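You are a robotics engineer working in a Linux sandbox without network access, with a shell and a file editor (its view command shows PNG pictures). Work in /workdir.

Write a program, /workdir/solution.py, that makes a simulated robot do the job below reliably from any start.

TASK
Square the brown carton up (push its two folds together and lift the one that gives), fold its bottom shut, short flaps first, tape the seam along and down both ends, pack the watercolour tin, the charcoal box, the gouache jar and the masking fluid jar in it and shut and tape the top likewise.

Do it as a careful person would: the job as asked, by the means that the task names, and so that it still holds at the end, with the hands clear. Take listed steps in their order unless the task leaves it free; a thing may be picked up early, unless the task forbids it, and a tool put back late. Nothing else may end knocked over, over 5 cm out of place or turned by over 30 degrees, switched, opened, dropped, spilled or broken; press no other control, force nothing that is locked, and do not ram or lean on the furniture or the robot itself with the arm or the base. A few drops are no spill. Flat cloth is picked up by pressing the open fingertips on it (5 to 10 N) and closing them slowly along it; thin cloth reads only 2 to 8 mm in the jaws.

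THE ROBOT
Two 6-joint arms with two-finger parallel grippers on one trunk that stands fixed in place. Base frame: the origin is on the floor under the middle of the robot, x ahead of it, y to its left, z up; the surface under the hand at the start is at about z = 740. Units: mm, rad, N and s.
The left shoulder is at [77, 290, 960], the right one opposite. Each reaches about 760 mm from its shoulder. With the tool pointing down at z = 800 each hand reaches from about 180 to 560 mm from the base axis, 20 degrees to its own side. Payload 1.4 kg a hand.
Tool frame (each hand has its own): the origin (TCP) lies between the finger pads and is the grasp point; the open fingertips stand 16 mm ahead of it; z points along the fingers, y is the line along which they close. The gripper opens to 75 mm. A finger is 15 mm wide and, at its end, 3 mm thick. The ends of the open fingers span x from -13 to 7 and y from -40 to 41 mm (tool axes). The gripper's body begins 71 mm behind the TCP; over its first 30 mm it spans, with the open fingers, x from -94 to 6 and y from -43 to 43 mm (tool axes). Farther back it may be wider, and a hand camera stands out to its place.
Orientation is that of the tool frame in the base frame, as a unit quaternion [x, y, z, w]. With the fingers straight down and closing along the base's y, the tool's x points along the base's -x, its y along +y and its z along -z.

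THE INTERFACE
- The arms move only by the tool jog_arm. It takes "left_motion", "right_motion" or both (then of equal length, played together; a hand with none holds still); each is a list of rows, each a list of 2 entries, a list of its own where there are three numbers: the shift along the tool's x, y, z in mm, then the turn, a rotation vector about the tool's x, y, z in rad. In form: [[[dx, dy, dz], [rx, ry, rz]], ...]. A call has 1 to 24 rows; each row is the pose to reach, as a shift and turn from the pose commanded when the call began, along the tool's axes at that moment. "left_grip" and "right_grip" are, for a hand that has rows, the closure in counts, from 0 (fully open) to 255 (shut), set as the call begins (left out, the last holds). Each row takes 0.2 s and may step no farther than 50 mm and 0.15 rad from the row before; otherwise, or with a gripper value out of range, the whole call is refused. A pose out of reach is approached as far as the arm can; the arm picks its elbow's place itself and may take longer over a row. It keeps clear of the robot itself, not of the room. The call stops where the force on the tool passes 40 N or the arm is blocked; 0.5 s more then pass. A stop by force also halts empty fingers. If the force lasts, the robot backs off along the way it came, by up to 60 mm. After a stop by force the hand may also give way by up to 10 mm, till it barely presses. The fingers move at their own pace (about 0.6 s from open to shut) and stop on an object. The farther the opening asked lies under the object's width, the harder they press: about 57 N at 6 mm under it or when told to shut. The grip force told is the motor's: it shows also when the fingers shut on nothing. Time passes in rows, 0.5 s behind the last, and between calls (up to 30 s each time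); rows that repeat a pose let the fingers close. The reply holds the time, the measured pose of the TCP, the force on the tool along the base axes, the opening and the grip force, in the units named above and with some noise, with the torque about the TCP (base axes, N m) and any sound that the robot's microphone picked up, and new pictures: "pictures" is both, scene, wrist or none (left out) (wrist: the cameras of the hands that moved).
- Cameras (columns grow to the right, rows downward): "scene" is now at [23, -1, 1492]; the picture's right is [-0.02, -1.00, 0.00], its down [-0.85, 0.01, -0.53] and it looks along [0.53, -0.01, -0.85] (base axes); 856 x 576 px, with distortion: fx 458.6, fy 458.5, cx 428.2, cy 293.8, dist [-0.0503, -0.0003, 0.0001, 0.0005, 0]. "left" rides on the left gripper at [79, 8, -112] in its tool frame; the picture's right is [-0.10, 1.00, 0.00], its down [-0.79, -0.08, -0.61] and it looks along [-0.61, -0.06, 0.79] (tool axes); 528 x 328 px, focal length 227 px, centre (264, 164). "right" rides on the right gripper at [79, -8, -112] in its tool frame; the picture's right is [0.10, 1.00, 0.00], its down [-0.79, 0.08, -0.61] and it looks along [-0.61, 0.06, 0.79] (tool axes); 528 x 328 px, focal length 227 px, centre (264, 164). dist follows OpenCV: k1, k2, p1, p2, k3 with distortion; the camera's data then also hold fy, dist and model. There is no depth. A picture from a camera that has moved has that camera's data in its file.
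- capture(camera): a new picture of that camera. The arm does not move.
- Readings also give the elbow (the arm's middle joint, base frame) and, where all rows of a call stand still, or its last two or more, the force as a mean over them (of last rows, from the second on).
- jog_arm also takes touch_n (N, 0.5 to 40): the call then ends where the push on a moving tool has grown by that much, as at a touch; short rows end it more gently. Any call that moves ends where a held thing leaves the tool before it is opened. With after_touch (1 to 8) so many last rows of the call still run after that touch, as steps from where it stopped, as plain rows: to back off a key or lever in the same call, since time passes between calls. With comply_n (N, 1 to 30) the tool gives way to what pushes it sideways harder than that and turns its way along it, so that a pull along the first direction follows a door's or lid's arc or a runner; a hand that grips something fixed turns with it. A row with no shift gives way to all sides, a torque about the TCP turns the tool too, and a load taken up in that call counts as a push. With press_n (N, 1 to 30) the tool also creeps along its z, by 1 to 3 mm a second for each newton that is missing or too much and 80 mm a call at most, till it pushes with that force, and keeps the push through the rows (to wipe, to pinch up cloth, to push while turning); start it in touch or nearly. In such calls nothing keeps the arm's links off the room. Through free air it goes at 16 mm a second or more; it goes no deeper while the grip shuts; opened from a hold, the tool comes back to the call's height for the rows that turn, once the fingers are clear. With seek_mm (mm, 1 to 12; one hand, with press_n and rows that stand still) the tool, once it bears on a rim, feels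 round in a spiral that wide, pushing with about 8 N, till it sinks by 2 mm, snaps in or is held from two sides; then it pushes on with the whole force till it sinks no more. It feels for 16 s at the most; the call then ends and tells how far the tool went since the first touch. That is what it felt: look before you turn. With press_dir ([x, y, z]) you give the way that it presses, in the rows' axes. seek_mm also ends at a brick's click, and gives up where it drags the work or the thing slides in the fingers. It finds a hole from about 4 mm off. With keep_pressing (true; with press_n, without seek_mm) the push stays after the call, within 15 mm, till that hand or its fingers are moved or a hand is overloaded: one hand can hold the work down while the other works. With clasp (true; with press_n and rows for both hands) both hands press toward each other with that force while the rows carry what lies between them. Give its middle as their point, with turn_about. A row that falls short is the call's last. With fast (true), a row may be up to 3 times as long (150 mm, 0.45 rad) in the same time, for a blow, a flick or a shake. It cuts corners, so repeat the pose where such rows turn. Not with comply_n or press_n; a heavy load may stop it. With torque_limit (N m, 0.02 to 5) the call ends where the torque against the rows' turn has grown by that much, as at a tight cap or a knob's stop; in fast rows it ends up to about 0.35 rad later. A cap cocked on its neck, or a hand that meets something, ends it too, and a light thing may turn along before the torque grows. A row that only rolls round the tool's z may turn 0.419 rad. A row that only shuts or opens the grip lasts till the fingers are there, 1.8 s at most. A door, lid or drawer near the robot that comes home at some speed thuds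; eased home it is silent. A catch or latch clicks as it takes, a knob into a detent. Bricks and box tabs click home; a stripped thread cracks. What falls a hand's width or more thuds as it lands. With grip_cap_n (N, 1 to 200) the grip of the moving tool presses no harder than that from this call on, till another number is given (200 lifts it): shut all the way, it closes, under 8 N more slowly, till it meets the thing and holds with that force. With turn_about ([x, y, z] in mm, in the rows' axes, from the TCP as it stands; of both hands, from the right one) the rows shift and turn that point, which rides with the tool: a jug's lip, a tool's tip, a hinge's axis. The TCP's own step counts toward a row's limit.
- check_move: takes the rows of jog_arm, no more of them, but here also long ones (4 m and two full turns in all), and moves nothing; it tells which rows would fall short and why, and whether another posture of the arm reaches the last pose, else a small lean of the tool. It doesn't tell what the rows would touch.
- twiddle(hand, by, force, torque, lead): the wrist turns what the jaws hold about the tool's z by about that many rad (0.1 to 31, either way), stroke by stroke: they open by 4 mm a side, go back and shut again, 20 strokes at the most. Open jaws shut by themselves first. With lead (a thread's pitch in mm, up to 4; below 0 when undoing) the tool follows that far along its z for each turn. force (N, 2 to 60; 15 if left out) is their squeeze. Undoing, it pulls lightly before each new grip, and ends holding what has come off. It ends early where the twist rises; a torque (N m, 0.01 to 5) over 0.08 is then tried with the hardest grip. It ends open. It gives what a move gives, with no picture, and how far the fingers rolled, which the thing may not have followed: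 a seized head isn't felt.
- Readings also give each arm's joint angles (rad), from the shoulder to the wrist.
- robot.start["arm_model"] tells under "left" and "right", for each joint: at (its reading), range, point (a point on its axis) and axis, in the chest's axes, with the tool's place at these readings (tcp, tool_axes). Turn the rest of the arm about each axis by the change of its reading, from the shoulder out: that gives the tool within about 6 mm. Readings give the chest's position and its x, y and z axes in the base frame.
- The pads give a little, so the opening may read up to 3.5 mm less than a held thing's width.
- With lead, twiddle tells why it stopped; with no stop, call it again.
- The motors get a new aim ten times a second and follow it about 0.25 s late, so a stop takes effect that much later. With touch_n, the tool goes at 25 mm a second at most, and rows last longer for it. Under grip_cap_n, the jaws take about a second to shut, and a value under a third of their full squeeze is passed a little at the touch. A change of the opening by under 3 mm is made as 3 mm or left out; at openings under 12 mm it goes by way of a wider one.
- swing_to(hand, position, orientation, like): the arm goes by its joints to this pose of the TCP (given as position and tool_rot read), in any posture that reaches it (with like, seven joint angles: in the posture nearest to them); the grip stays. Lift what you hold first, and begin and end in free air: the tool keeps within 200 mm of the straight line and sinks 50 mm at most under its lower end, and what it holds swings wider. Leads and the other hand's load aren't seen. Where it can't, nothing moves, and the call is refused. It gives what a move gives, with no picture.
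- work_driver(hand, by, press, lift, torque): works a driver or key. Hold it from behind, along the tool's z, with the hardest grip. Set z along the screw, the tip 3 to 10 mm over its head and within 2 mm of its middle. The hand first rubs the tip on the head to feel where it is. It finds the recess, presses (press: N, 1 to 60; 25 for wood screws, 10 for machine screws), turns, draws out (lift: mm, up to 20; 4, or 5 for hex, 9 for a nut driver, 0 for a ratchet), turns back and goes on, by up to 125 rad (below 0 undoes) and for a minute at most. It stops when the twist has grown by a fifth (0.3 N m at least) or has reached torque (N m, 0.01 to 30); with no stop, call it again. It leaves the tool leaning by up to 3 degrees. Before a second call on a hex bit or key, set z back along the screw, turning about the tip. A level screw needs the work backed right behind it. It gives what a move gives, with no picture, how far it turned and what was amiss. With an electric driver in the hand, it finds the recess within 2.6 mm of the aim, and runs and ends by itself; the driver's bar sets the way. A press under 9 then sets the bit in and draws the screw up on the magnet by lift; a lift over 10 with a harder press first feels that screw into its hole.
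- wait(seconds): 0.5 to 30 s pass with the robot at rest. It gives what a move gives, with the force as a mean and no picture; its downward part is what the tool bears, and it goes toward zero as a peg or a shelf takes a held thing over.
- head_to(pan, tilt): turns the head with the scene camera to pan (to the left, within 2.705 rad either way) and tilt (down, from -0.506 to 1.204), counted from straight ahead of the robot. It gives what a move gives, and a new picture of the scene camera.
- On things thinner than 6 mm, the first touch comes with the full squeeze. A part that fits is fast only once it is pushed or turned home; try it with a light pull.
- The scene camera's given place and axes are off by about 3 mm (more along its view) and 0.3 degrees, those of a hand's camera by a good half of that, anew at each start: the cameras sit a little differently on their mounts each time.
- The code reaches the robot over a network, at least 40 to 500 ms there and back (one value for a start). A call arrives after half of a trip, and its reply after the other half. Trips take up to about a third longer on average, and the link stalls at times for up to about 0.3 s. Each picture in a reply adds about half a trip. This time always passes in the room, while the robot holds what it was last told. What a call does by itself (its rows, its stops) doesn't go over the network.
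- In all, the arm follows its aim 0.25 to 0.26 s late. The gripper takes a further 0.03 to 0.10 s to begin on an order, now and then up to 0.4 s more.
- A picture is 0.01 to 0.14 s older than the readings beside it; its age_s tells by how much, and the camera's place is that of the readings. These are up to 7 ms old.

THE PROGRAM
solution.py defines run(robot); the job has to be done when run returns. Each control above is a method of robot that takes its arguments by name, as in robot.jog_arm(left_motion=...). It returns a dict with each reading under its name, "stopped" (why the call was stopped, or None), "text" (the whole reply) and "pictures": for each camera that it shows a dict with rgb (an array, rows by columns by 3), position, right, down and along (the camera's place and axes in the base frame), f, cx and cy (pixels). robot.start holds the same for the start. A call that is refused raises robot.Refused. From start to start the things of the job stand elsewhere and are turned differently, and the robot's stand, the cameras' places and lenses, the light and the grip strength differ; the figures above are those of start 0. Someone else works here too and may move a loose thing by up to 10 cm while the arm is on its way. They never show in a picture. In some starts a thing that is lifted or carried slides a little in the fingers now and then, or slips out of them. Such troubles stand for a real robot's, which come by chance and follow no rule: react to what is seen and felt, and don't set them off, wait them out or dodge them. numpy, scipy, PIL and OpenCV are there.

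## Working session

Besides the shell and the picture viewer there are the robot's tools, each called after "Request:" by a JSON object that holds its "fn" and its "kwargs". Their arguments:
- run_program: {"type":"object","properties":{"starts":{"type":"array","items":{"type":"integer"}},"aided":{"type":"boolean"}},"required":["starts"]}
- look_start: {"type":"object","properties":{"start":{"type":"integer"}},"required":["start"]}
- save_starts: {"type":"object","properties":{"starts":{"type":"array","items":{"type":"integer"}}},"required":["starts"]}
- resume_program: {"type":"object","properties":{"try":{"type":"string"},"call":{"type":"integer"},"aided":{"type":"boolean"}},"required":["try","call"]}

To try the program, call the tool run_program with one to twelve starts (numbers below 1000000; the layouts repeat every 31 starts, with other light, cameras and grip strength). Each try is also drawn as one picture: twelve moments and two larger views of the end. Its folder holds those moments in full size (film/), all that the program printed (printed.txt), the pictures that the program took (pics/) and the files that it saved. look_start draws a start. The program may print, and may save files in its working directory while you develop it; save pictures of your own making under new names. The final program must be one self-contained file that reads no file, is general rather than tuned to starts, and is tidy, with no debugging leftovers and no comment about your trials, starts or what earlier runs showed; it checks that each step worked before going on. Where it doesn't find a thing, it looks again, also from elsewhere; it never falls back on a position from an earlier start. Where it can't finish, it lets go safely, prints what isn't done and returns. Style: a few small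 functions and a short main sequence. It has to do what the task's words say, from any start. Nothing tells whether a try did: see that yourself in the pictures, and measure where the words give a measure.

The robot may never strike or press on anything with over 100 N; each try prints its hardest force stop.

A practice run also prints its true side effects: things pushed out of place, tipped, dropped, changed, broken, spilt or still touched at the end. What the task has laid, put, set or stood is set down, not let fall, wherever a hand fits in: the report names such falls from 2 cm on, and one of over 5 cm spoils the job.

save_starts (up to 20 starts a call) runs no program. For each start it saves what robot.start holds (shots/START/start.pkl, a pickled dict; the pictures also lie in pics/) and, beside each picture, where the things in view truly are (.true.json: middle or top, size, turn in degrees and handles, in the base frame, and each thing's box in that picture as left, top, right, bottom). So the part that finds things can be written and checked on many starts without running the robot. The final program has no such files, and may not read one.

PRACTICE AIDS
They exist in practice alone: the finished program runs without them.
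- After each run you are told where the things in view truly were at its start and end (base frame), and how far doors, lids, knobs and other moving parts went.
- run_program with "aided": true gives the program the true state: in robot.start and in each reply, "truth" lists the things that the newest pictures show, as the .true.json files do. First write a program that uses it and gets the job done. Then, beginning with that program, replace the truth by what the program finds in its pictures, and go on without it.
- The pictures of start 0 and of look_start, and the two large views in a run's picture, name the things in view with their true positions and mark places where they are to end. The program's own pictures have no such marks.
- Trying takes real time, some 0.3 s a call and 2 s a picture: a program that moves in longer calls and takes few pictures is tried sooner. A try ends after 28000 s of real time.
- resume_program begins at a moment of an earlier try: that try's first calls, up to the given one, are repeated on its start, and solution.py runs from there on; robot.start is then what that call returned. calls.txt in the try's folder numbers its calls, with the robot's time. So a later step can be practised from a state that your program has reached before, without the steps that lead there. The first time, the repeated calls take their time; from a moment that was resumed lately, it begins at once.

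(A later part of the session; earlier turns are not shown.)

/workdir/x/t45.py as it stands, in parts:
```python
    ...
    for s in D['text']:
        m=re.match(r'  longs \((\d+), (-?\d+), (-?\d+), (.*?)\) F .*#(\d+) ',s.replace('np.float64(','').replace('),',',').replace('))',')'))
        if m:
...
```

Request:
{"fn": "run_program", "kwargs": {"starts": [513,600,601,604,607,608,591,593,594,617,618,619], "aided": true}}

```text
start 513: the program ran to its end; ended at 1295 s after 762 calls; force stops 0; side effects: none; picture: runs/088_start513/film.png
truly, at the start (base frame, mm): brown carton middle [369.0, -176.0, 742.0], turned -98.0 degrees; watercolour tin middle [335.0, 19.0, 751.0], turned -8.0 degrees; brown carton inside top [325.0, -169.0, 813.0], turned -98.0 degrees; charcoal box middle [338.0, 126.0, 753.0], turned -88.0 degrees; gouache jar middle [551.0, -5.0, 761.0], turned -170.0 degrees; masking fluid jar middle [501.0, 92.0, 761.0], turned -116.0 degrees; brown carton back bottom flap middle [263.0, -302.0, 751.0], turned to 0.0 degrees (shut 90.0, open 0.0); brown carton back wall middle [349.0, -314.0, 751.0], turned to 178.0 degrees (shut 90.0, open 0.0); brown carton front bottom flap middle [283.0, -163.0, 742.0], turned to 0.0 degrees (shut 90.0, open 0.0); brown carton left bottom flap middle [291.0, -134.0, 748.0], turned to 0.0 degrees (shut 90.0, open 0.0); brown carton left wall middle [373.0, -146.0, 748.0], turned to 2.0 degrees (shut 90.0, open 0.0); brown carton back top flap middle [434.0, -327.0, 751.0], turned to 0.0 degrees (shut 90.0, open 0.0); brown carton front top flap middle [454.0, -188.0, 742.0], turned to 0.0 degrees (shut 90.0, open 0.0); brown carton left top flap middle [455.0, -158.0, 748.0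], turned to 0.0 degrees (shut 90.0, open 0.0); red tape gun middle [483.0, -509.0, 769.0], turned 15.0 degrees
truly, at the end (base frame, mm): gouache jar middle [438.0, -77.0, 790.0], turned -90.0 degrees; masking fluid jar middle [399.0, -121.0, 794.0], turned -97.0 degrees; brown carton right top flap middle [469.0, -141.0, 840.0], turned to 89.1 degrees (shut 90.0, open 0.0); red tape gun middle [578.0, -244.0, 767.0], turned -111.0 degrees; brown carton back top flap middle [394.0, -134.0, 864.0], turned to 53.2 degrees (shut 90.0, open 0.0); brown carton right wall middle [498.0, -162.0, 792.0], turned to 87.3 degrees (shut 90.0, open 0.0); brown carton front top flap middle [443.0, -63.0, 865.0], turned to 52.8 degrees (shut 90.0, open 0.0); brown carton left top flap middle [368.0, -56.0, 839.0], turned to 89.7 degrees (shut 90.0, open 0.0); carton leaflet middle [774.0, -140.0, 873.0], turned -77.0 degrees
truly, parts that move: brown carton back bottom flap turns from 90 (shut) to 0 (open) degrees: 0 at the start, 0 to 90.4 on the way, 89.9 at the end; brown carton back wall turns from 90 (shut) to 0 (open) degrees: 178 at the start, 45 to 178 on the way, 92.7 at the end; brown carton front bottom flap turns from 90 (shut) to 0 (open) degrees: 0 at the start, 0 to 90.4 on the way, 90 at the end; brown carton left bottom flap turns from 90 (shut) to 0 (open) degrees: 0 at the start, 0 to 163.4 on the way, 89.7 at the end; brown carton left wall turns from 90 (shut) to 0 (open) degrees: 2 at the start, 2 to 135 on the way, 87.3 at the end; brown carton back top flap turns from 90 (shut) to 0 (open) degrees: 0 at the start, -1.1 to 90.4 on the way, 53.2 at the end; brown carton front top flap turns from 90 (shut) to 0 (open) degrees: 0 at the start, -1.2 to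 90.4 on the way, 52.8 at the end; brown carton left top flap turns from 90 (shut) to 0 (open) degrees: 0 at the start, -118.2 to 161.4 on the way, 89.7 at the end
ERR Trouble('the tape gun is lost') ['experiment:2288', 'job:2257', 'attempt:2061', 'refresh:1367', 'recover:1345', 'seek:1327'] cpu 81

start 600: the program ran to its end; ended at 1007 s after 545 calls; force stops 1, the hardest at 40 N; side effects: none; picture: runs/088_start600/film.png
truly, at the start (base frame, mm): brown carton middle [475.0, -89.0, 742.0], turned -92.0 degrees; watercolour tin middle [730.0, 126.0, 751.0], turned 151.0 degrees; brown carton inside top [430.0, -87.0, 813.0], turned -92.0 degrees; charcoal box middle [436.0, 66.0, 753.0], turned -84.0 degrees; gouache jar middle [687.0, -66.0, 761.0], turned 105.0 degrees; masking fluid jar middle [565.0, 178.0, 761.0], turned -84.0 degrees; brown carton back bottom flap middle [384.0, -226.0, 751.0], turned to 0.0 degrees (shut 90.0, open 0.0); brown carton front bottom flap middle [389.0, -86.0, 742.0], turned to 0.0 degrees (shut 90.0, open 0.0); brown carton back wall middle [470.0, -229.0, 751.0], turned to 178.0 degrees (shut 90.0, open 0.0); brown carton left bottom flap middle [393.0, -56.0, 748.0], turned to 0.0 degrees (shut 90.0, open 0.0); brown carton left wall middle [476.0, -59.0, 748.0], turned to 2.0 degrees (shut 90.0, open 0.0); brown carton back top flap middle [556.0, -231.0, 751.0], turned to 0.0 degrees (shut 90.0, open 0.0); brown carton front top flap middle [561.0, -92.0, 742.0], turned to 0.0 degrees (shut 90.0, open 0.0); brown carton left top flap middle [558.0, -61.0, 748.0], turned to 0.0 degrees (shut 90.0, open 0.0); red tape gun middle [553.0, -535.0, 769.0], turned 26.0 degrees
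truly, at the end (base frame, mm): watercolour tin middle [793.0, 39.0, 751.0], turned 130.0 degrees; frame side middle [472.0, -754.0, 827.0], turned -90.0 degrees; frame side middle [472.0, -821.0, 827.0], turned 90.0 degrees; wooden holder middle [472.0, -788.0, 753.0], turned -90.0 degrees; red tape gun middle [554.0, -540.0, 769.0], turned 25.0 degrees
truly, parts that move: brown carton back bottom flap turns from 90 (shut) to 0 (open) degrees: 0 at the start, 0 to 90.4 on the way, 89.9 at the end; brown carton front bottom flap turns from 90 (shut) to 0 (open) degrees: 0 at the start, 0 to 90.4 on the way, 90.1 at the end; brown carton back wall turns from 90 (shut) to 0 (open) degrees: 178 at the start, 45 to 178 on the way, 92.7 at the end; brown carton left bottom flap turns from 90 (shut) to 0 (open) degrees: 0 at the start, 0 to 162.5 on the way, 89.8 at the end; brown carton left wall turns from 90 (shut) to 0 (open) degrees: 2 at the start, 2 to 135 on the way, 87.3 at the end; brown carton back top flap turns from 90 (shut) to 0 (open) degrees: 0 at the start, -0.2 to 3.1 on the way, -0.2 at the end; brown carton front top flap turns from 90 (shut) to 0 (open) degrees: 0 at the start, -4.2 to 5.2 on the way, -1.2 at the end; brown carton left top flap turns from 90 (shut) to 0 (open) degrees: 0 at the start, -115.5 to 0 on the way, -59 at the end
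ERR Trouble('no hand gets at the watercolour tin') ['experiment:2288', 'job:2257', 'attempt:2062', 'pack:2000', 'approach:921', 'choose:1987', 'move_thing:1193', 'approach:921', 'choose:1186', 'bring_ cpu 79

start 601: the program ran to its end; ended at 1344 s after 854 calls; force stops 0; side effects: none; picture: runs/088_start601/film.png
truly, at the start (base frame, mm): watercolour tin middle [381.0, 26.0, 751.0], turned -131.0 degrees; brown carton inside top [367.0, -170.0, 813.0], turned -92.0 degrees; charcoal box middle [267.0, 147.0, 753.0], turned 56.0 degrees; gouache jar middle [531.0, 53.0, 761.0], turned -160.0 degrees; masking fluid jar middle [541.0, 134.0, 761.0], turned -109.0 degrees; brown carton left bottom flap middle [330.0, -138.0, 748.0], turned to 0.0 degrees (shut 90.0, open 0.0); brown carton front bottom flap middle [325.0, -168.0, 742.0], turned to 0.0 degrees (shut 90.0, open 0.0); brown carton left wall middle [412.0, -141.0, 748.0], turned to 2.0 degrees (shut 90.0, open 0.0); brown carton back bottom flap middle [321.0, -308.0, 751.0], turned to 0.0 degrees (shut 90.0, open 0.0); brown carton back wall middle [407.0, -311.0, 751.0], turned to 178.0 degrees (shut 90.0, open 0.0); brown carton left top flap middle [494.0, -143.0, 748.0], turned to 0.0 degrees (shut 90.0, open 0.0); brown carton front top flap middle [498.0, -173.0, 742.0], turned to 0.0 degrees (shut 90.0, open 0.0); brown carton back top flap middle [493.0, -313.0, 751.0], turned to 0.0 degrees (shut 90.0, open 0.0)
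truly, at the end (base frame, mm): frame side middle [322.0, -804.0, 827.0], turned -90.0 degrees; red tape gun middle [433.0, -561.0, 769.0], turned 20.0 degrees; frame side middle [322.0, -871.0, 827.0], turned 90.0 degrees; wooden holder middle [322.0, -837.0, 753.0], turned -90.0 degrees; glazing sheet middle [475.0, -830.0, 808.0], turned -90.0 degrees; brown carton back wall middle [379.0, -188.0, 792.0], turned to 91.3 degrees (shut 90.0, open 0.0); small picture middle [535.0, -830.0, 808.0], turned -90.0 degrees
truly, parts that move: brown carton left bottom flap turns from 90 (shut) to 0 (open) degrees: 0 at the start, 0 to 163.5 on the way, 89.7 at the end; brown carton front bottom flap turns from 90 (shut) to 0 (open) degrees: 0 at the start, 0 to 90.3 on the way, 90 at the end; brown carton left wall turns from 90 (shut) to 0 (open) degrees: 2 at the start, 2 to 135 on the way, 88.7 at the end; brown carton back bottom flap turns from 90 (shut) to 0 (open) degrees: 0 at the start, 0 to 90.3 on the way, 90 at the end; brown carton back wall turns from 90 (shut) to 0 (open) degrees: 178 at the start, 45 to 178 on the way, 91.3 at the end; brown carton left top flap turns from 90 (shut) to 0 (open) degrees: 0 at the start, -115.9 to 162 on the way, 90.1 at the end; brown carton front top flap turns from 90 (shut) to 0 (open) degrees: 0 at the start, -1.2 to 90.4 on the way, 90.3 at the end; brown carton back top flap turns from 90 (shut) to 0 (open) degrees: 0 at the start, -1.3 to 90.4 on the way, 90 at the end
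DONE cpu 90

start 604: the program ran to its end; ended at 1337 s after 826 calls; force stops 0; side effects: none; picture: runs/088_start604/film.png
truly, at the start (base frame, mm): brown carton middle [409.0, -216.0, 742.0], turned -78.0 degrees; watercolour tin middle [237.0, -94.0, 751.0], turned -13.0 degrees; brown carton inside top [365.0, -225.0, 813.0], turned -78.0 degrees; charcoal box middle [342.0, 39.0, 753.0], turned -131.0 degrees; gouache jar middle [430.0, -64.0, 761.0], turned 8.0 degrees; masking fluid jar middle [493.0, 40.0, 761.0], turned -122.0 degrees; brown carton front bottom flap middle [325.0, -235.0, 742.0], turned to 0.0 degrees (shut 90.0, open 0.0); brown carton left bottom flap middle [322.0, -204.0, 748.0], turned to 0.0 degrees (shut 90.0, open 0.0); brown carton back bottom flap middle [355.0, -371.0, 751.0], turned to 0.0 degrees (shut 90.0, open 0.0); brown carton left wall middle [402.0, -186.0, 748.0], turned to 2.0 degrees (shut 90.0, open 0.0); brown carton back wall middle [439.0, -352.0, 751.0], turned to 178.0 degrees (shut 90.0, open 0.0); brown carton left top flap middle [483.0, -169.0, 748.0], turned to 0.0 degrees (shut 90.0, open 0.0); brown carton front top flap middle [493.0, -197.0, 742.0], turned to 0.0 degrees (shut 90.0, open 0.0); brown carton back top flap middle [523.0, -334.0, 751.0], turned to 0.0 degrees (shut 90.0, open 0.0); red tape gun middle [461.0, -617.0, 769.0], turned -3.0 degrees
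truly, at the end (base frame, mm): gouache jar middle [434.0, -104.0, 790.0], turned 90.0 degrees; masking fluid jar middle [393.0, -147.0, 794.0], turned -133.0 degrees; brown carton right top flap middle [464.0, -171.0, 839.0], turned to 90.0 degrees (shut 90.0, open 0.0); brown carton right wall middle [492.0, -193.0, 792.0], turned to 87.2 degrees (shut 90.0, open 0.0); brown carton back top flap middle [393.0, -157.0, 843.0], turned to 90.0 degrees (shut 90.0, open 0.0); brown carton back wall middle [370.0, -185.0, 792.0], turned to 92.8 degrees (shut 90.0, open 0.0); brown carton front top flap middle [435.0, -98.0, 843.0], turned to 90.3 degrees (shut 90.0, open 0.0); red tape gun middle [563.0, -441.0, 767.0], turned 121.0 degrees; brown carton left top flap middle [364.0, -84.0, 839.0], turned to 90.0 degrees (shut 90.0, open 0.0); carton leaflet middle [774.0, -306.0, 873.0], turned -99.0 degrees
truly, parts that move: brown carton front bottom flap turns from 90 (shut) to 0 (open) degrees: 0 at the start, 0 to 90.3 on the way, 90 at the end; brown carton left bottom flap turns from 90 (shut) to 0 (open) degrees: 0 at the start, 0 to 164 on the way, 89.7 at the end; brown carton back bottom flap turns from 90 (shut) to 0 (open) degrees: 0 at the start, 0 to 90.3 on the way, 89.9 at the end; brown carton left wall turns from 90 (shut) to 0 (open) degrees: 2 at the start, 2 to 135 on the way, 87.2 at the end; brown carton back wall turns from 90 (shut) to 0 (open) degrees: 178 at the start, 45 to 178 on the way, 92.8 at the end; brown carton left top flap turns from 90 (shut) to 0 (open) degrees: 0 at the start, -115 to 161 on the way, 90 at the end; brown carton front top flap turns from 90 (shut) to 0 (open) degrees: 0 at the start, -1.2 to 90.3 on the way,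 90.3 at the end; brown carton back top flap turns from 90 (shut) to 0 (open) degrees: 0 at the start, -1 to 90.4 on the way, 90 at the end
ERR Trouble('the tape gun is lost') ['experiment:2288', 'job:2257', 'attempt:2061', 'refresh:1367', 'recover:1345', 'seek:1327'] cpu 84

start 607: the program ran to its end; ended at 1597 s after 857 calls; force stops 0; side effects: none; picture: runs/088_start607/film.png
truly, at the start (base frame, mm): watercolour tin middle [519.0, 40.0, 751.0], turned 143.0 degrees; brown carton inside top [472.0, -197.0, 813.0], turned -109.0 degrees; charcoal box middle [413.0, 44.0, 753.0], turned 3.0 degrees; gouache jar middle [636.0, 61.0, 761.0], turned 46.0 degrees; masking fluid jar middle [615.0, 139.0, 761.0], turned 103.0 degrees; brown carton back bottom flap middle [387.0, -316.0, 751.0], turned to 0.0 degrees (shut 90.0, open 0.0); brown carton front bottom flap middle [432.0, -183.0, 742.0], turned to 0.0 degrees (shut 90.0, open 0.0); brown carton left bottom flap middle [446.0, -156.0, 748.0], turned to 0.0 degrees (shut 90.0, open 0.0); brown carton right bottom flap middle [381.0, -345.0, 744.0], turned to -0.0 degrees (shut 90.0, open 0.0); brown carton back wall middle [468.0, -344.0, 751.0], turned to 178.0 degrees (shut 90.0, open 0.0); brown carton left wall middle [524.0, -183.0, 748.0], turned to 2.0 degrees (shut 90.0, open 0.0); brown carton left top flap middle [602.0, -210.0, 748.0], turned to 0.0 degrees (shut 90.0, open 0.0); brown carton back top flap middle [550.0, -372.0, 751.0], turned to 0.0 degrees (shut 90.0, open 0.0); brown carton front top flap middle [596.0, -239.0, 742.0], turned to 0.0 degrees (shut 90.0, open 0.0)
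truly, at the end (base frame, mm): frame side middle [472.0, -804.0, 827.0], turned -90.0 degrees; frame side middle [472.0, -871.0, 827.0], turned 90.0 degrees; wooden holder middle [472.0, -837.0, 753.0], turned -90.0 degrees
truly, parts that move: brown carton back bottom flap turns from 90 (shut) to 0 (open) degrees: 0 at the start, 0 to 90.4 on the way, 90 at the end; brown carton front bottom flap turns from 90 (shut) to 0 (open) degrees: 0 at the start, 0 to 90.4 on the way, 90 at the end; brown carton left bottom flap turns from 90 (shut) to 0 (open) degrees: 0 at the start, 0 to 164.8 on the way, 89.7 at the end; brown carton right bottom flap turns from 90 (shut) to 0 (open) degrees: -0 at the start, -0 to 162.9 on the way, 89.7 at the end; brown carton back wall turns from 90 (shut) to 0 (open) degrees: 178 at the start, 45 to 178 on the way, 92.8 at the end; brown carton left wall turns from 90 (shut) to 0 (open) degrees: 2 at the start, 2 to 135 on the way, 87.2 at the end; brown carton left top flap turns from 90 (shut) to 0 (open) degrees: 0 at the start, -115.5 to 162.1 on the way, 90.8 at the end; brown carton back top flap turns from 90 (shut) to 0 (open) degrees: 0 at the start, -1.1 to 90.4 on the way, 90 at the end
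DONE cpu 83

start 608: the program ran to its end; ended at 1290 s after 817 calls; force stops 0; side effects: none; picture: runs/088_start608/film.png
truly, at the start (base frame, mm): brown carton middle [478.0, -99.0, 742.0], turned -86.0 degrees; watercolour tin middle [357.0, 89.0, 751.0], turned 148.0 degrees; brown carton inside top [434.0, -102.0, 813.0], turned -86.0 degrees; charcoal box middle [297.0, 224.0, 753.0], turned -111.0 degrees; gouache jar middle [463.0, 160.0, 761.0], turned -18.0 degrees; masking fluid jar middle [540.0, 230.0, 761.0], turned 96.0 degrees; brown carton left bottom flap middle [394.0, -75.0, 748.0], turned to 0.0 degrees (shut 90.0, open 0.0); brown carton front bottom flap middle [392.0, -105.0, 742.0], turned to 0.0 degrees (shut 90.0, open 0.0); brown carton left wall middle [476.0, -68.0, 748.0], turned to 2.0 degrees (shut 90.0, open 0.0); brown carton back bottom flap middle [403.0, -245.0, 751.0], turned to 0.0 degrees (shut 90.0, open 0.0); brown carton back wall middle [489.0, -238.0, 751.0], turned to 178.0 degrees (shut 90.0, open 0.0); brown carton left top flap middle [558.0, -62.0, 748.0], turned to 0.0 degrees (shut 90.0, open 0.0); brown carton front top flap middle [564.0, -92.0, 742.0], turned to 0.0 degrees (shut 90.0, open 0.0); brown carton back top flap middle [575.0, -232.0, 751.0], turned to 0.0 degrees (shut 90.0, open 0.0); red tape gun middle [408.0, -454.0, 769.0], turned 0.0 degrees; carton leaflet middle [738.0, -195.0, 873.0], turned -80.0 degrees
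truly, at the end (base frame, mm): frame side middle [322.0, -704.0, 827.0], turned -90.0 degrees; frame side middle [322.0, -771.0, 827.0], turned 90.0 degrees; wooden holder middle [322.0, -737.0, 753.0], turned -90.0 degrees; red tape gun middle [408.0, -456.0, 769.0], turned 0.0 degrees; glazing sheet middle [475.0, -730.0, 808.0], turned -90.0 degrees; small picture middle [535.0, -730.0, 808.0], turned -90.0 degrees; slotted stand middle [507.0, -730.0, 754.0], turned -90.0 degrees
truly, parts that move: brown carton left bottom flap turns from 90 (shut) to 0 (open) degrees: 0 at the start, 0 to 164.3 on the way, 89.7 at the end; brown carton front bottom flap turns from 90 (shut) to 0 (open) degrees: 0 at the start, 0 to 90.3 on the way, 90 at the end; brown carton left wall turns from 90 (shut) to 0 (open) degrees: 2 at the start, 2 to 135 on the way, 87.2 at the end; brown carton back bottom flap turns from 90 (shut) to 0 (open) degrees: 0 at the start, 0 to 90.3 on the way, 89.9 at the end; brown carton back wall turns from 90 (shut) to 0 (open) degrees: 178 at the start, 45 to 178 on the way, 92.8 at the end; brown carton left top flap turns from 90 (shut) to 0 (open) degrees: 0 at the start, -116.9 to 161.9 on the way, 90 at the end; brown carton front top flap turns from 90 (shut) to 0 (open) degrees: 0 at the start, -1.2 to 90.4 on the way, 90.3 at the end; brown carton back top flap turns from 90 (shut) to 0 (open) degrees: 0 at the start, -1.1 to 90.4 on the way, 90 at the end
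DONE cpu 82

start 591: the program ran to its end; ended at 1780 s after 981 calls; force stops 0; side effects: none; picture: runs/088_start591/film.png
truly, at the start (base frame, mm): brown carton middle [382.0, -178.0, 742.0], turned -80.0 degrees; watercolour tin middle [353.0, 107.0, 751.0], turned -101.0 degrees; brown carton inside top [338.0, -185.0, 813.0], turned -80.0 degrees; charcoal box middle [234.0, 125.0, 753.0], turned -160.0 degrees; gouache jar middle [441.0, 2.0, 761.0], turned -25.0 degrees; masking fluid jar middle [558.0, 134.0, 761.0], turned -84.0 degrees; brown carton front bottom flap middle [297.0, -193.0, 742.0], turned to 0.0 degrees (shut 90.0, open 0.0); brown carton left bottom flap middle [295.0, -163.0, 748.0], turned to 0.0 degrees (shut 90.0, open 0.0); brown carton left wall middle [377.0, -148.0, 748.0], turned to 2.0 degrees (shut 90.0, open 0.0); brown carton back bottom flap middle [322.0, -331.0, 751.0], turned to 0.0 degrees (shut 90.0, open 0.0); brown carton back wall middle [407.0, -315.0, 751.0], turned to 178.0 degrees (shut 90.0, open 0.0); brown carton left top flap middle [458.0, -133.0, 748.0], turned to 0.0 degrees (shut 90.0, open 0.0); brown carton front top flap middle [467.0, -162.0, 742.0], turned to 0.0 degrees (shut 90.0, open 0.0); brown carton back top flap middle [492.0, -300.0, 751.0], turned to 0.0 degrees (shut 90.0, open 0.0); carton leaflet middle [669.0, -222.0, 873.0], turned -88.0 degrees; red tape gun middle [490.0, -571.0, 769.0], turned 4.0 degrees
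truly, at the end (base frame, mm): gouache jar middle [436.0, -104.0, 790.0], turned 145.0 degrees; masking fluid jar middle [399.0, -150.0, 794.0], turned -94.0 degrees; red tape gun middle [637.0, -414.0, 789.0], turned 105.0 degrees; brown carton right wall middle [494.0, -193.0, 792.0], turned to 87.2 degrees (shut 90.0, open 0.0); brown carton right top flap middle [466.0, -171.0, 839.0], turned to 90.0 degrees (shut 90.0, open 0.0); brown carton right bottom flap middle [466.0, -171.0, 745.0], turned to 89.7 degrees (shut 90.0, open 0.0); brown carton back top flap middle [396.0, -157.0, 843.0], turned to 90.0 degrees (shut 90.0, open 0.0); brown carton back wall middle [373.0, -184.0, 792.0], turned to 92.8 degrees (shut 90.0, open 0.0); carton leaflet middle [726.0, -221.0, 873.0], turned -79.0 degrees; brown carton front top flap middle [437.0, -97.0, 843.0], turned to 90.3 degrees (shut 90.0, open 0.0); brown carton left top flap middle [367.0, -83.0, 839.0], turned to 90.1 degrees (shut 90.0, open 0.0)
truly, parts that move: brown carton front bottom flap turns from 90 (shut) to 0 (open) degrees: 0 at the start, 0 to 90.4 on the way, 90 at the end; brown carton left bottom flap turns from 90 (shut) to 0 (open) degrees: 0 at the start, 0 to 163 on the way, 89.7 at the end; brown carton left wall turns from 90 (shut) to 0 (open) degrees: 2 at the start, 2 to 135 on the way, 87.2 at the end; brown carton back bottom flap turns from 90 (shut) to 0 (open) degrees: 0 at the start, 0 to 90.4 on the way, 89.9 at the end; brown carton back wall turns from 90 (shut) to 0 (open) degrees: 178 at the start, 45 to 178 on the way, 92.8 at the end; brown carton left top flap turns from 90 (shut) to 0 (open) degrees: 0 at the start, -115.5 to 161.3 on the way, 90.1 at the end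; brown carton front top flap turns from 90 (shut) to 0 (open) degrees: 0 at the start, -1.4 to 90.3 on the way, 90.3 at the end; brown carton back top flap turns from 90 (shut) to 0 (open) degrees: 0 at the start, -1.3 to 90.4 on the way, 90 at the end
ERR Trouble('no hand gets at the tape gun') ['experiment:2288', 'job:2257', 'attempt:2061', 'refresh:1367', 'recover:1347', 'pull_over:1336'] cpu 98

start 593: the program ran to its end; ended at 1546 s after 964 calls; force stops 0; side effects: none; picture: runs/088_start593/film.png
truly, at the start (base frame, mm): brown carton middle [482.0, -230.0, 742.0], turned -90.0 degrees; watercolour tin middle [411.0, 2.0, 751.0], turned 138.0 degrees; brown carton inside top [437.0, -230.0, 813.0], turned -90.0 degrees; charcoal box middle [556.0, -67.0, 753.0], turned 43.0 degrees; gouache jar middle [544.0, 108.0, 761.0], turned -131.0 degrees; masking fluid jar middle [659.0, -42.0, 761.0], turned -160.0 degrees; brown carton back bottom flap middle [396.0, -370.0, 751.0], turned to 0.0 degrees (shut 90.0, open 0.0); brown carton front bottom flap middle [396.0, -230.0, 742.0], turned to 0.0 degrees (shut 90.0, open 0.0); brown carton left bottom flap middle [400.0, -200.0, 748.0], turned to 0.0 degrees (shut 90.0, open 0.0); brown carton back wall middle [482.0, -370.0, 751.0], turned to 178.0 degrees (shut 90.0, open 0.0); brown carton left wall middle [482.0, -200.0, 748.0], turned to 2.0 degrees (shut 90.0, open 0.0); brown carton back top flap middle [568.0, -370.0, 751.0], turned to 0.0 degrees (shut 90.0, open 0.0); brown carton front top flap middle [568.0, -230.0, 742.0], turned to 0.0 degrees (shut 90.0, open 0.0); brown carton left top flap middle [564.0, -200.0, 748.0], turned to 0.0 degrees (shut 90.0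, open 0.0); red tape gun middle [516.0, -616.0, 769.0], turned 10.0 degrees
truly, at the end (base frame, mm): frame side middle [422.0, -854.0, 827.0], turned -90.0 degrees; red tape gun middle [520.0, -618.0, 769.0], turned 9.0 degrees; frame side middle [422.0, -921.0, 827.0], turned 90.0 degrees; wooden holder middle [422.0, -888.0, 753.0], turned -90.0 degrees
truly, parts that move: brown carton back bottom flap turns from 90 (shut) to 0 (open) degrees: 0 at the start, 0 to 90.3 on the way, 90 at the end; brown carton front bottom flap turns from 90 (shut) to 0 (open) degrees: 0 at the start, 0 to 90.4 on the way, 90 at the end; brown carton left bottom flap turns from 90 (shut) to 0 (open) degrees: 0 at the start, 0 to 162.8 on the way, 89.7 at the end; brown carton back wall turns from 90 (shut) to 0 (open) degrees: 178 at the start, 45 to 178 on the way, 92.8 at the end; brown carton left wall turns from 90 (shut) to 0 (open) degrees: 2 at the start, 2 to 135 on the way, 87.2 at the end; brown carton back top flap turns from 90 (shut) to 0 (open) degrees: 0 at the start, -1.3 to 90.4 on the way, 90 at the end; brown carton front top flap turns from 90 (shut) to 0 (open) degrees: 0 at the start, -1.2 to 90.3 on the way, 90.3 at the end; brown carton left top flap turns from 90 (shut) to 0 (open) degrees: 0 at the start, -114.5 to 161.7 on the way, 90.1 at the end
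DONE cpu 91

start 594: the program ran to its end; ended at 1359 s after 803 calls; force stops 0; side effects: none; picture: runs/088_start594/film.png
truly, at the start (base frame, mm): brown carton middle [383.0, -264.0, 742.0], turned -80.0 degrees; watercolour tin middle [323.0, 24.0, 751.0], turned 91.0 degrees; brown carton inside top [339.0, -271.0, 813.0], turned -80.0 degrees; charcoal box middle [575.0, 43.0, 753.0], turned -178.0 degrees; gouache jar middle [368.0, -81.0, 761.0], turned -96.0 degrees; masking fluid jar middle [270.0, -90.0, 761.0], turned 74.0 degrees; brown carton left bottom flap middle [297.0, -248.0, 748.0], turned to 0.0 degrees (shut 90.0, open 0.0); brown carton front bottom flap middle [298.0, -278.0, 742.0], turned to 0.0 degrees (shut 90.0, open 0.0); brown carton left wall middle [378.0, -234.0, 748.0], turned to 2.0 degrees (shut 90.0, open 0.0); brown carton back bottom flap middle [322.0, -416.0, 751.0], turned to 0.0 degrees (shut 90.0, open 0.0); brown carton back wall middle [407.0, -402.0, 751.0], turned to 178.0 degrees (shut 90.0, open 0.0); brown carton left top flap middle [459.0, -220.0, 748.0], turned to 0.0 degrees (shut 90.0, open 0.0); brown carton front top flap middle [468.0, -249.0, 742.0], turned to 0.0 degrees (shut 90.0, open 0.0); brown carton back top flap middle [492.0, -387.0, 751.0], turned to 0.0 degrees (shut 90.0, open 0.0); red tape gun middle [445.0, -637.0, 769.0], turned 3.0 degrees
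truly, at the end (base frame, mm): red tape gun middle [446.0, -638.0, 769.0], turned 1.0 degrees; frame side middle [322.0, -854.0, 827.0], turned -90.0 degrees; frame side middle [322.0, -921.0, 827.0], turned 90.0 degrees; wooden holder middle [322.0, -888.0, 753.0], turned -90.0 degrees; glazing sheet middle [475.0, -880.0, 808.0], turned -90.0 degrees
truly, parts that move: brown carton left bottom flap turns from 90 (shut) to 0 (open) degrees: 0 at the start, 0 to 163.4 on the way, 89.7 at the end; brown carton front bottom flap turns from 90 (shut) to 0 (open) degrees: 0 at the start, 0 to 90.4 on the way, 90 at the end; brown carton left wall turns from 90 (shut) to 0 (open) degrees: 2 at the start, 2 to 135 on the way, 87.2 at the end; brown carton back bottom flap turns from 90 (shut) to 0 (open) degrees: 0 at the start, 0 to 90.4 on the way, 90 at the end; brown carton back wall turns from 90 (shut) to 0 (open) degrees: 178 at the start, 45 to 178 on the way, 92.8 at the end; brown carton left top flap turns from 90 (shut) to 0 (open) degrees: 0 at the start, -113.5 to 160.8 on the way, 90 at the end; brown carton front top flap turns from 90 (shut) to 0 (open) degrees: 0 at the start, -1.3 to 90.3 on the way, 90.3 at the end; brown carton back top flap turns from 90 (shut) to 0 (open) degrees: 0 at the start, -1.2 to 90.4 on the way, 90.1 at the end
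DONE cpu 80

start 617: the program ran to its end; ended at 1696 s after 888 calls; force stops 0; side effects: none; picture: runs/088_start617/film.png
truly, at the start (base frame, mm): brown carton middle [359.0, -49.0, 742.0], turned -113.0 degrees; watercolour tin middle [405.0, 167.0, 751.0], turned -110.0 degrees; brown carton inside top [318.0, -32.0, 813.0], turned -113.0 degrees; charcoal box middle [283.0, 213.0, 753.0], turned -156.0 degrees; gouache jar middle [521.0, 62.0, 761.0], turned 105.0 degrees; masking fluid jar middle [554.0, 147.0, 761.0], turned 13.0 degrees; brown carton back wall middle [305.0, -178.0, 751.0], turned to 178.0 degrees (shut 90.0, open 0.0); brown carton back bottom flap middle [226.0, -145.0, 751.0], turned to 0.0 degrees (shut 90.0, open 0.0); brown carton left wall middle [371.0, -22.0, 748.0], turned to 2.0 degrees (shut 90.0, open 0.0); brown carton front bottom flap middle [279.0, -16.0, 742.0], turned to 0.0 degrees (shut 90.0, open 0.0); brown carton left bottom flap middle [294.0, 10.0, 748.0], turned to 0.0 degrees (shut 90.0, open 0.0); brown carton back top flap middle [385.0, -212.0, 751.0], turned to 0.0 degrees (shut 90.0, open 0.0); brown carton front top flap middle [439.0, -83.0, 742.0], turned to 0.0 degrees (shut 90.0, open 0.0); brown carton left top flap middle [447.0, -53.0, 748.0], turned to 0.0 degrees (shut 90.0, open 0.0); carton leaflet middle [698.0, -127.0, 873.0], turned -96.0 degrees; red tape gun middle [387.0, -485.0, 769.0], turned 17.0 degrees
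truly, at the end (base frame, mm): brown carton middle [457.0, -11.0, 792.0], turned -37.0 degrees; brown carton left top flap middle [364.0, -28.0, 839.0], turned to 90.7 degrees (shut 90.0, open 0.0); brown carton left wall middle [335.0, -8.0, 792.0], turned to 87.2 degrees (shut 90.0, open 0.0); brown carton front top flap middle [435.0, -39.0, 843.0], turned to 90.3 degrees (shut 90.0, open 0.0); brown carton back top flap middle [397.0, -100.0, 843.0], turned to 90.1 degrees (shut 90.0, open 0.0); brown carton back wall middle [375.0, -129.0, 792.0], turned to 92.8 degrees (shut 90.0, open 0.0); frame side middle [322.0, -704.0, 827.0], turned -90.0 degrees; frame side middle [322.0, -771.0, 827.0], turned 90.0 degrees; wooden holder middle [322.0, -737.0, 753.0], turned -90.0 degrees; red tape gun middle [579.0, -68.0, 789.0], turned -94.0 degrees; glazing sheet middle [475.0, -730.0, 808.0], turned -90.0 degrees; small picture middle [535.0, -730.0, 808.0], turned -90.0 degrees; slotted stand middle [507.0, -730.0, 754.0], turned -90.0 degrees; carton leaflet middle [702.0, -126.0, 873.0], turned -96.0 degrees
truly, parts that move: brown carton back wall turns from 90 (shut) to 0 (open) degrees: 178 at the start, 45 to 178 on the way, 92.8 at the end; brown carton back bottom flap turns from 90 (shut) to 0 (open) degrees: 0 at the start, 0 to 90.4 on the way, 89.9 at the end; brown carton left wall turns from 90 (shut) to 0 (open) degrees: 2 at the start, 2 to 135 on the way, 87.2 at the end; brown carton front bottom flap turns from 90 (shut) to 0 (open) degrees: 0 at the start, 0 to 90.4 on the way, 90 at the end; brown carton left bottom flap turns from 90 (shut) to 0 (open) degrees: 0 at the start, 0 to 164.3 on the way, 89.7 at the end; brown carton back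 top flap turns from 90 (shut) to 0 (open) degrees: 0 at the start, -1.4 to 90.4 on the way, 90.1 at the end; brown carton front top flap turns from 90 (shut) to 0 (open) degrees: 0 at the start, -1.5 to 90.4 on the way, 90.3 at the end; brown carton left top flap turns from 90 (shut) to 0 (open) degrees: 0 at the start, -114.7 to 162 on the way, 90.7 at the end
ERR Trouble('no hand gets at the tape gun') ['experiment:2288', 'job:2257', 'attempt:2061', 'refresh:1367', 'recover:1347', 'pull_over:1336'] cpu 86

start 618: the program ran to its end; ended at 1446 s after 801 calls; force stops 0; side effects: none; picture: runs/088_start618/film.png
truly, at the start (base frame, mm): brown carton middle [424.0, -136.0, 742.0], turned -55.0 degrees; watercolour tin middle [379.0, 74.0, 751.0], turned -19.0 degrees; brown carton inside top [388.0, -162.0, 813.0], turned -55.0 degrees; charcoal box middle [500.0, 85.0, 753.0], turned -69.0 degrees; gouache jar middle [505.0, 186.0, 761.0], turned -91.0 degrees; masking fluid jar middle [422.0, 186.0, 761.0], turned 106.0 degrees; brown carton left bottom flap middle [340.0, -159.0, 748.0], turned to 0.0 degrees (shut 90.0, open 0.0); brown carton front bottom flap middle [354.0, -186.0, 742.0], turned to 0.0 degrees (shut 90.0, open 0.0); brown carton left wall middle [407.0, -111.0, 748.0], turned to 2.0 degrees (shut 90.0, open 0.0); brown carton left top flap middle [475.0, -64.0, 748.0], turned to 0.0 degrees (shut 90.0, open 0.0); brown carton front top flap middle [495.0, -86.0, 742.0], turned to 0.0 degrees (shut 90.0, open 0.0); brown carton back bottom flap middle [434.0, -300.0, 751.0], turned to 0.0 degrees (shut 90.0, open 0.0); brown carton back wall middle [505.0, -250.0, 751.0], turned to 178.0 degrees (shut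 90.0, open 0.0); brown carton back top flap middle [576.0, -201.0, 751.0], turned to 0.0 degrees (shut 90.0, open 0.0)
truly, at the end (base frame, mm): gouache jar middle [425.0, -103.0, 790.0], turned -74.0 degrees; masking fluid jar middle [388.0, -149.0, 794.0], turned -86.0 degrees; brown carton right top flap middle [453.0, -170.0, 839.0], turned to 90.8 degrees (shut 90.0, open 0.0); brown carton right wall middle [480.0, -193.0, 792.0], turned to 89.3 degrees (shut 90.0, open 0.0); red tape gun middle [716.0, -402.0, 767.0], turned -161.0 degrees; brown carton back top flap middle [381.0, -153.0, 843.0], turned to 90.1 degrees (shut 90.0, open 0.0); brown carton right bottom flap middle [453.0, -170.0, 745.0], turned to 89.7 degrees (shut 90.0, open 0.0); brown carton front top flap middle [428.0, -98.0, 843.0], turned to 90.3 degrees (shut 90.0, open 0.0); brown carton back wall middle [357.0, -179.0, 792.0], turned to 90.7 degrees (shut 90.0, open 0.0); brown carton left top flap middle [355.0, -81.0, 838.0], turned to 91.4 degrees (shut 90.0, open 0.0); carton leaflet middle [832.0, -90.0, 873.0], turned -74.0 degrees; frame side middle [422.0, -754.0, 827.0], turned -90.0 degrees
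truly, parts that move: brown carton left bottom flap turns from 90 (shut) to 0 (open) degrees: 0 at the start, 0 to 163.6 on the way, 89.7 at the end; brown carton front bottom flap turns from 90 (shut) to 0 (open) degrees: 0 at the start, -2.9 to 90.5 on the way, 90.1 at the end; brown carton left wall turns from 90 (shut) to 0 (open) degrees: 2 at the start, 2 to 135 on the way, 89.3 at the end; brown carton left top flap turns from 90 (shut) to 0 (open) degrees: 0 at the start, -116.9 to 162.2 on the way, 91.4 at the end; brown carton front top flap turns from 90 (shut) to 0 (open) degrees: 0 at the start, -2.2 to 90.5 on the way, 90.3 at the end; brown carton back bottom flap turns from 90 (shut) to 0 (open) degrees: 0 at the start, -3.1 to 90.5 on the way, 90 at the end; brown carton back wall turns from 90 (shut) to 0 (open) degrees: 178 at the start, 45 to 178 on the way, 90.7 at the end; brown carton back top flap turns from 90 (shut) to 0 (open) degrees: 0 at the start, -1.2 to 90.5 on the way, 90.1 at the end
ERR Trouble('the tape gun is lost') ['experiment:2288', 'job:2257', 'attempt:2061', 'refresh:1367', 'recover:1345', 'seek:1327'] cpu 86

start 619: the program ran to its end; ended at 1358 s after 815 calls; force stops 0; side effects: none; picture: runs/088_start619/film.png
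truly, at the start (base frame, mm): brown carton middle [552.0, -204.0, 742.0], turned -106.0 degrees; watercolour tin middle [428.0, 28.0, 751.0], turned -4.0 degrees; brown carton inside top [509.0, -192.0, 813.0], turned -106.0 degrees; charcoal box middle [635.0, 84.0, 753.0], turned 107.0 degrees; gouache jar middle [531.0, 120.0, 761.0], turned 71.0 degrees; masking fluid jar middle [642.0, -19.0, 761.0], turned -164.0 degrees; brown carton back bottom flap middle [430.0, -315.0, 751.0], turned to 0.0 degrees (shut 90.0, open 0.0); brown carton front bottom flap middle [469.0, -181.0, 742.0], turned to 0.0 degrees (shut 90.0, open 0.0); brown carton left bottom flap middle [481.0, -153.0, 748.0], turned to 0.0 degrees (shut 90.0, open 0.0); brown carton back wall middle [513.0, -339.0, 751.0], turned to 178.0 degrees (shut 90.0, open 0.0); brown carton left wall middle [560.0, -175.0, 748.0], turned to 2.0 degrees (shut 90.0, open 0.0); brown carton back top flap middle [596.0, -363.0, 751.0], turned to 0.0 degrees (shut 90.0, open 0.0); brown carton left top flap middle [639.0, -198.0, 748.0], turned to 0.0 degrees (shut 90.0, open 0.0); brown carton front top flap middle [635.0, -228.0, 742.0], turned to 0.0 degrees (shut 90.0, open 0.0)
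truly, at the end (base frame, mm): frame side middle [472.0, -804.0, 827.0], turned -90.0 degrees; frame side middle [472.0, -871.0, 827.0], turned 90.0 degrees; wooden holder middle [472.0, -837.0, 753.0], turned -90.0 degrees
truly, parts that move: brown carton back bottom flap turns from 90 (shut) to 0 (open) degrees: 0 at the start, 0 to 90.3 on the way, 90 at the end; brown carton front bottom flap turns from 90 (shut) to 0 (open) degrees: 0 at the start, -0.1 to 90.3 on the way, 90 at the end; brown carton left bottom flap turns from 90 (shut) to 0 (open) degrees: 0 at the start, 0 to 164.2 on the way, 89.7 at the end; brown carton back wall turns from 90 (shut) to 0 (open) degrees: 178 at the start, 45 to 178 on the way, 92.8 at the end; brown carton left wall turns from 90 (shut) to 0 (open) degrees: 2 at the start, 2 to 135 on the way, 87.2 at the end; brown carton back top flap turns from 90 (shut) to 0 (open) degrees: 0 at the start, -1.2 to 90.4 on the way, 90 at the end; brown carton left top flap turns from 90 (shut) to 0 (open) degrees: 0 at the start, -114.3 to 161.3 on the way, 90 at the end; brown carton front top flap turns from 90 (shut) to 0 (open) degrees: 0 at the start, -3.5 to 90.3 on the way, 90.3 at the end
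DONE cpu 75
```

```bash
cd /workdir; for n in 513 600 601 604 607 608 591 593 594 617 618 619; do echo "== $n"; awk '/^STEP/{s=$2} /Trouble:|DROP|GUN|stance..'"'"'tape/{print s": "$0}' runs/088_start$n/log.txt | sed 's/np.float64//g; s/; the commanded.*//; s/array//' | cut -c1-120 | uniq | head -13; done
```

```text
== 513
18:   DROP out 0.29 [ 582.4 -227.8  897.5] pitch 73 #687
18:   GUN [578.0, -244.0, 767.0] -111.0 tilt 176
18: Trouble: dropped on purpose.
18:    stance ('tape gun', 0, 0, ([ 593.1, -222.3,   60.5]))
18:    stance ('tape gun', -1, (0.4084507042253521), ([ 538.6, -273.3,  234.7]))
18:    stance ('tape gun', 0, 0, ([ 538.6, -273.3,  234.7]))
18:    stance ('tape gun', -1, 0, ([ 538.6, -273.3,  234.7]))
18: Trouble: the tape gun is lost.
18:    stance ('tape gun', 0, 0, ([ 538.6, -273.3,  234.7]))
18:    stance ('tape gun', -1, (0.4166666666666667), ([ 538.7, -273.3,  234.5]))
18:    stance ('tape gun', 0, 0, ([ 538.7, -273.3,  234.5]))
18:    stance ('tape gun', -1, 0, ([ 538.7, -273.3,  234.5]))
18: Trouble: the tape gun is lost.
== 600
1: Trouble: the gouache jar has been moved.
1: Trouble: the fingers don't get round the gouache jar.
11: Trouble: a move ended early: stopped in row 6 (left hand): the force on the tool passed its limit at 40 N (the readi
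11: Trouble: no hand can move the watercolour tin.
11: Trouble: no hand gets at the watercolour tin.
== 601
5: Trouble: a move ended early: stopped in row 19 (right hand): the held thing left the tool
5:    stance ('tape gun', 0, (0.9347826086956522), ([ 499.7, -523.4,  161.3]))
5:    stance ('tape gun', 0, (0.772020725388601), ([ 500.7, -524. ,  161.6]))
11: Trouble: a move ended early: stopped in row 1 (left hand): the held thing left the tool
18:   DROP out 0.33 [ 588.7 -252.7  895.9] pitch 73 #721
18:   GUN [558.0, -274.0, 876.0] -148.0 tilt 66
18: Trouble: dropped on purpose.
== 604
13: Trouble: the gouache jar has been moved.
18:   DROP back 0.24 [ 579.3 -231.8 1032.2] pitch 83 #751
18:   GUN [563.0, -441.0, 767.0] 121.0 tilt 176
18: Trouble: dropped on purpose.
18:    stance ('tape gun', 0, 0, ([ 589.5, -232.8,   50.1]))
18:    stance ('tape gun', -1, 0, ([ 589.5, -232.8,   50.1]))
18:    stance ('tape gun', 0, 0, ([ 589.5, -232.8,   50.1]))
18:    stance ('tape gun', -1, 0, ([ 589.5, -232.8,   50.1]))
18: Trouble: the tape gun is lost.
18:    stance ('tape gun', 0, 0, ([ 589.5, -232.8,   50.1]))
18:    stance ('tape gun', -1, 0, ([ 589.5, -232.8,   50.1]))
18:    stance ('tape gun', 0, 0, ([ 589.5, -232.8,   50.1]))
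18:    stance ('tape gun', -1, 0, ([ 589.5, -232.8,   50.1]))
== 607
18:   DROP out 0.22 [ 589.6 -256.9  893.4] pitch 71 #725
18:   GUN [568.0, -278.0, 880.0] -145.0 tilt 65
18: Trouble: dropped on purpose.
== 608
18:   DROP out 0.47 [ 583.6 -169.2  900.8] pitch 76 #688
18:   GUN [560.0, -177.0, 882.0] -155.0 tilt 72
18: Trouble: dropped on purpose.
== 591
5: Trouble: the tape has a gap.
18:   DROP back 0.28 [ 578.3 -231.  1029.1] pitch 82 #905
18:   GUN [637.0, -414.0, 789.0] 105.0 tilt 90
18: Trouble: dropped on purpose.
18:    stance ('tape gun', 0, 0, ([ 591.1, -231.8,   42.4]))
18:    stance ('tape gun', -1, (0.75), ([ 624.4, -380.2,  104.8]))
18:    stance ('tape gun', 0, 0, ([ 624.4, -380.2,  104.8]))
18:    stance ('tape gun', -1, (0.4943820224719101), ([ 622.4, -378.9,  105.1]))
18: Trouble: no hand gets at the tape gun.
18:    stance ('tape gun', 0, 0, ([ 622.4, -378.9,  105.1]))
18:    stance ('tape gun', -1, (0.7666666666666667), ([ 624.4, -380.5,  104.8]))
18:    stance ('tape gun', 0, 0, ([ 624.4, -380.5,  104.8]))
18:    stance ('tape gun', -1, (0.4794007490636704), ([ 622.1, -379.6,  104.9]))
== 593
5: Trouble: no tape comes off the roll.
12: Trouble: a move ended early: stopped in row 4 (right hand): the held thing left the tool
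18:   DROP out 0.30 [ 588.7 -255.7  898. ] pitch 73 #834
18:   GUN [560.0, -271.0, 879.0] -146.0 tilt 66
18: Trouble: dropped on purpose.
== 594
18:   DROP out 0.73 [ 592.1 -251.1  910.4] pitch 82 #669
18:   GUN [566.0, -264.0, 884.0] 178.0 tilt 83
18: Trouble: dropped on purpose.
== 617
5: Trouble: the tape has a gap.
18:   DROP back 0.78 [ 570.  -183.9  974.5] pitch 70 #812
18:   GUN [579.0, -68.0, 789.0] -94.0 tilt 90
18: Trouble: dropped on purpose.
18:    stance ('tape gun', 0, 0, ([ 585.2, -185.2,   17.2]))
18:    stance ('tape gun', -1, (0.6153846153846154), ([ 574.3, -102.1,  -94.8]))
18:    stance ('tape gun', 0, 0, ([ 574.3, -102.1,  -94.8]))
18:    stance ('tape gun', -1, (0.5958549222797928), ([ 574.7, -101.9,  -95.2]))
18: Trouble: no hand gets at the tape gun.
18:    stance ('tape gun', 0, 0, ([ 574.7, -101.9,  -95.2]))
18:    stance ('tape gun', -1, (0.6153846153846154), ([ 574.3, -102. ,  -94.8]))
18:    stance ('tape gun', 0, 0, ([ 574.3, -102. ,  -94.8]))
18:    stance ('tape gun', -1, (0.616580310880829), ([ 574.2, -102.3,  -94.8]))
== 618
18:   DROP back 0.32 [ 573.  -229.5 1025. ] pitch 81 #730
18:   GUN [716.0, -402.0, 767.0] -161.0 tilt 176
18: Trouble: dropped on purpose.
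18:    stance ('tape gun', 0, 0, ([ 584.9, -230.7,   41.2]))
18:    stance ('tape gun', -1, (0.35185185185185186), ([ 663.2, -383.3,  181.2]))
18:    stance ('tape gun', 0, 0, ([ 663.2, -383.3,  181.2]))
18:    stance ('tape gun', -1, 0, ([ 663.2, -383.3,  181.2]))
18: Trouble: the tape gun is lost.
18:    stance ('tape gun', 0, 0, ([ 663.2, -383.3,  181.2]))
18:    stance ('tape gun', -1, (0.38181818181818183), ([ 663.7, -383.8,  181.5]))
18:    stance ('tape gun', 0, 0, ([ 663.7, -383.8,  181.5]))
18:    stance ('tape gun', -1, 0, ([ 663.7, -383.8,  181.5]))
18: Trouble: the tape gun is lost.
== 619
18:   DROP out 0.59 [ 595.1 -247.4  902.7] pitch 78 #684
18:   GUN [571.0, -263.0, 882.0] -161.0 tilt 75
18: Trouble: dropped on purpose.
```

```bash
cd /workdir; for n in 591 617 593; do echo "== $n"; sed -n '/STEP 5/,/Trouble/p' runs/088_start$n/log.txt | grep -E "roll|tape |parted" | cut -c1-110; done; grep -h "  tape " runs/088_*/log.txt | awk '{m=9;for(i=2;i<=NF;i++) if($i<m) m=$i; printf "%s ", m}'; echo; sed -n '/STEP 11/,$p' runs/088_start600/log.txt | cut -c1-250 | head -20
```

```text
== 591
   last look #210 tape gun 0.00 3 0.00
   put look #221 tape gun 0.80 2 0.00
   last look #229 tape gun 0.00 1 0.01
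  roll #251 -114,-48,10 -> -2,-116,-48 
  roll #252 -114,-48,10 -> -3,-111,-48 rip
  roll #253 -114,-16,10 -> -3,-111,-18 rip
  roll #254 -114,-12,10 -> -3,-111,-17 
  roll #255 -114,-8,10 -> -3,-111,-14 rip
  roll #256 -114,-4,10 -> -3,-111,-5 
  roll #259 -92,12,5 -> -1,-91,15 rip
  roll #260 -92,12,5 -> -1,-91,14 
  roll #261 -15,12,-10 -> -3,-17,13 rip, rip
  roll #267 50,12,-30 -> -3,51,11 rip, rip, rip
  roll #268 83,12,-50 -> -2,81,9 rip, rip
  roll #269 99,12,-56 -> -3,96,8 rip
  roll #274 117,-15,-56 -> 2,120,-12 
  roll #275 117,-15,-56 -> 0,116,-11 rip
  roll #276 117,-52,-56 -> -6,110,-52 rip
  roll #277 117,-13,-56 -> -4,111,-13 rip
  roll #278 136,-13,-56 -> -4,133,-18 
  parted 0 #281 b_f:90 f_f:90 l_f:91 lw:87 r_f:90 [417.0, -130.0, 906.0] -32.0 tilt 90
  parted 0 #281 | l p 429,-65,925 off 1,-3,0 deg -1,0,0 F 1,-1,13 w 0 | r p 563,-254,916 off -4,-1,-4 deg 0,1,
   put look #292 tape gun 0.79 5 0.00
Trouble: the tape has a gap.
== 617
   last look #220 tape gun 0.00 1 0.00
  roll #243 -114,-48,10 -> -2,-116,-50 
  roll #244 -114,-48,10 -> -1,-112,-49 
  roll #245 -114,-16,10 -> -2,-112,-21 rip
  roll #246 -114,-12,10 -> -3,-111,-18 
  roll #247 -114,-8,10 -> -3,-111,-13 
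  roll #248 -114,-4,10 -> -3,-111,-9 rip
  roll #251 -93,12,5 -> 2,-93,20 
  roll #252 -93,12,5 -> 2,-93,19 
  roll #253 -15,12,-10 -> 3,-17,18 
  roll #259 50,12,-30 -> 1,49,17 snap
  roll #260 82,12,-50 -> -1,78,12 
  roll #261 98,12,-56 -> -2,96,11 
  roll #266 116,-12,-56 -> 4,121,-13 
  roll #267 116,-12,-56 -> 3,118,-12 
  roll #268 116,-49,-56 -> -1,114,-50 
  roll #269 116,-10,-56 -> -1,113,-12 
  roll #270 135,-10,-56 -> -3,132,-15 
  parted 0 #273 b_f:90 f_f:90 l_f:92 lw:87 r_f:91 [414.0, -69.0, 906.0] -33.0 tilt 90
  parted 0 #273 | l p 426,0,925 off 0,-4,-1 deg -1,0,0 F 1,0,14 w 0 | r p 563,-190,917 off -1,-1,-2 deg 0,1,0 
   put look #285 tape gun 0.74 9 0.00
  tape 0.53 0.00 0.01 0.00 0.00 0.00 0.00 0.00 0.00 0.00 0.00 0.01 0.34 0.31
Trouble: the tape has a gap.
== 593
   last look #234 tape gun 0.00 2 0.00
   put look #245 tape gun 0.77 2 0.00
   last look #253 tape gun 0.00 1 0.00
  roll #276 -114,-48,10 -> -2,-119,-48 
  roll #277 -114,-48,10 -> 0,-114,-48 
  roll #278 -114,-16,10 -> -2,-115,-20 
  roll #279 -114,-12,10 -> -2,-116,-15 
  roll #280 -114,-8,10 -> -2,-115,-13 
  roll #281 -114,-4,10 -> -2,-115,-9 
  roll #286 -114,-48,10 -> 1,-118,-54 
  roll #287 -114,-48,10 -> 1,-112,-53 
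  roll #288 -114,-16,10 -> -1,-112,-25 
  roll #289 -114,-12,10 -> -1,-112,-20 
  roll #290 -114,-8,10 -> -1,-112,-16 
  roll #291 -114,-4,10 -> -1,-112,-12 
Trouble: no tape comes off the roll.
0.35 0.28 0.30 0.27 0.31 0.26 0.33 0.34 0.28 0.28 0.36 0.27 0.33 0.28 0.00 0.00 0.25 0.31 0.34 0.29 
STEP 11 pack watercolour tin
   last look #426 masking fluid jar 0.00 2 0.00
   put look #437 masking fluid jar 0.89 7 0.00
   last look #445 gouache jar 0.00 4 0.00
   put look #456 gouache jar 0.00 0 0.00
   last look #481 watercolour tin 0.00 0 0.00
Trouble: a move ended early: stopped in row 6 (left hand): the force on the tool passed its limit at 40 N (the readings are from after the stop); the commanded pose is now the measured one.
Trouble: no hand can move the watercolour tin.
Trouble: no hand gets at the watercolour tin.
Trouble: no hand gets at the watercolour tin.
Trouble: no hand gets at the watercolour tin.
Trouble: no hand gets at the watercolour tin.
ERR Trouble('no hand gets at the watercolour tin') ['experiment:2288', 'job:2257', 'attempt:2062', 'pack:2000', 'approach:921', 'choose:1987', 'move_thing:1193', 'approach:921', 'choose:1186', 'bring_near:1217', 'shove:1288', 'approach:921', 'choose:
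```

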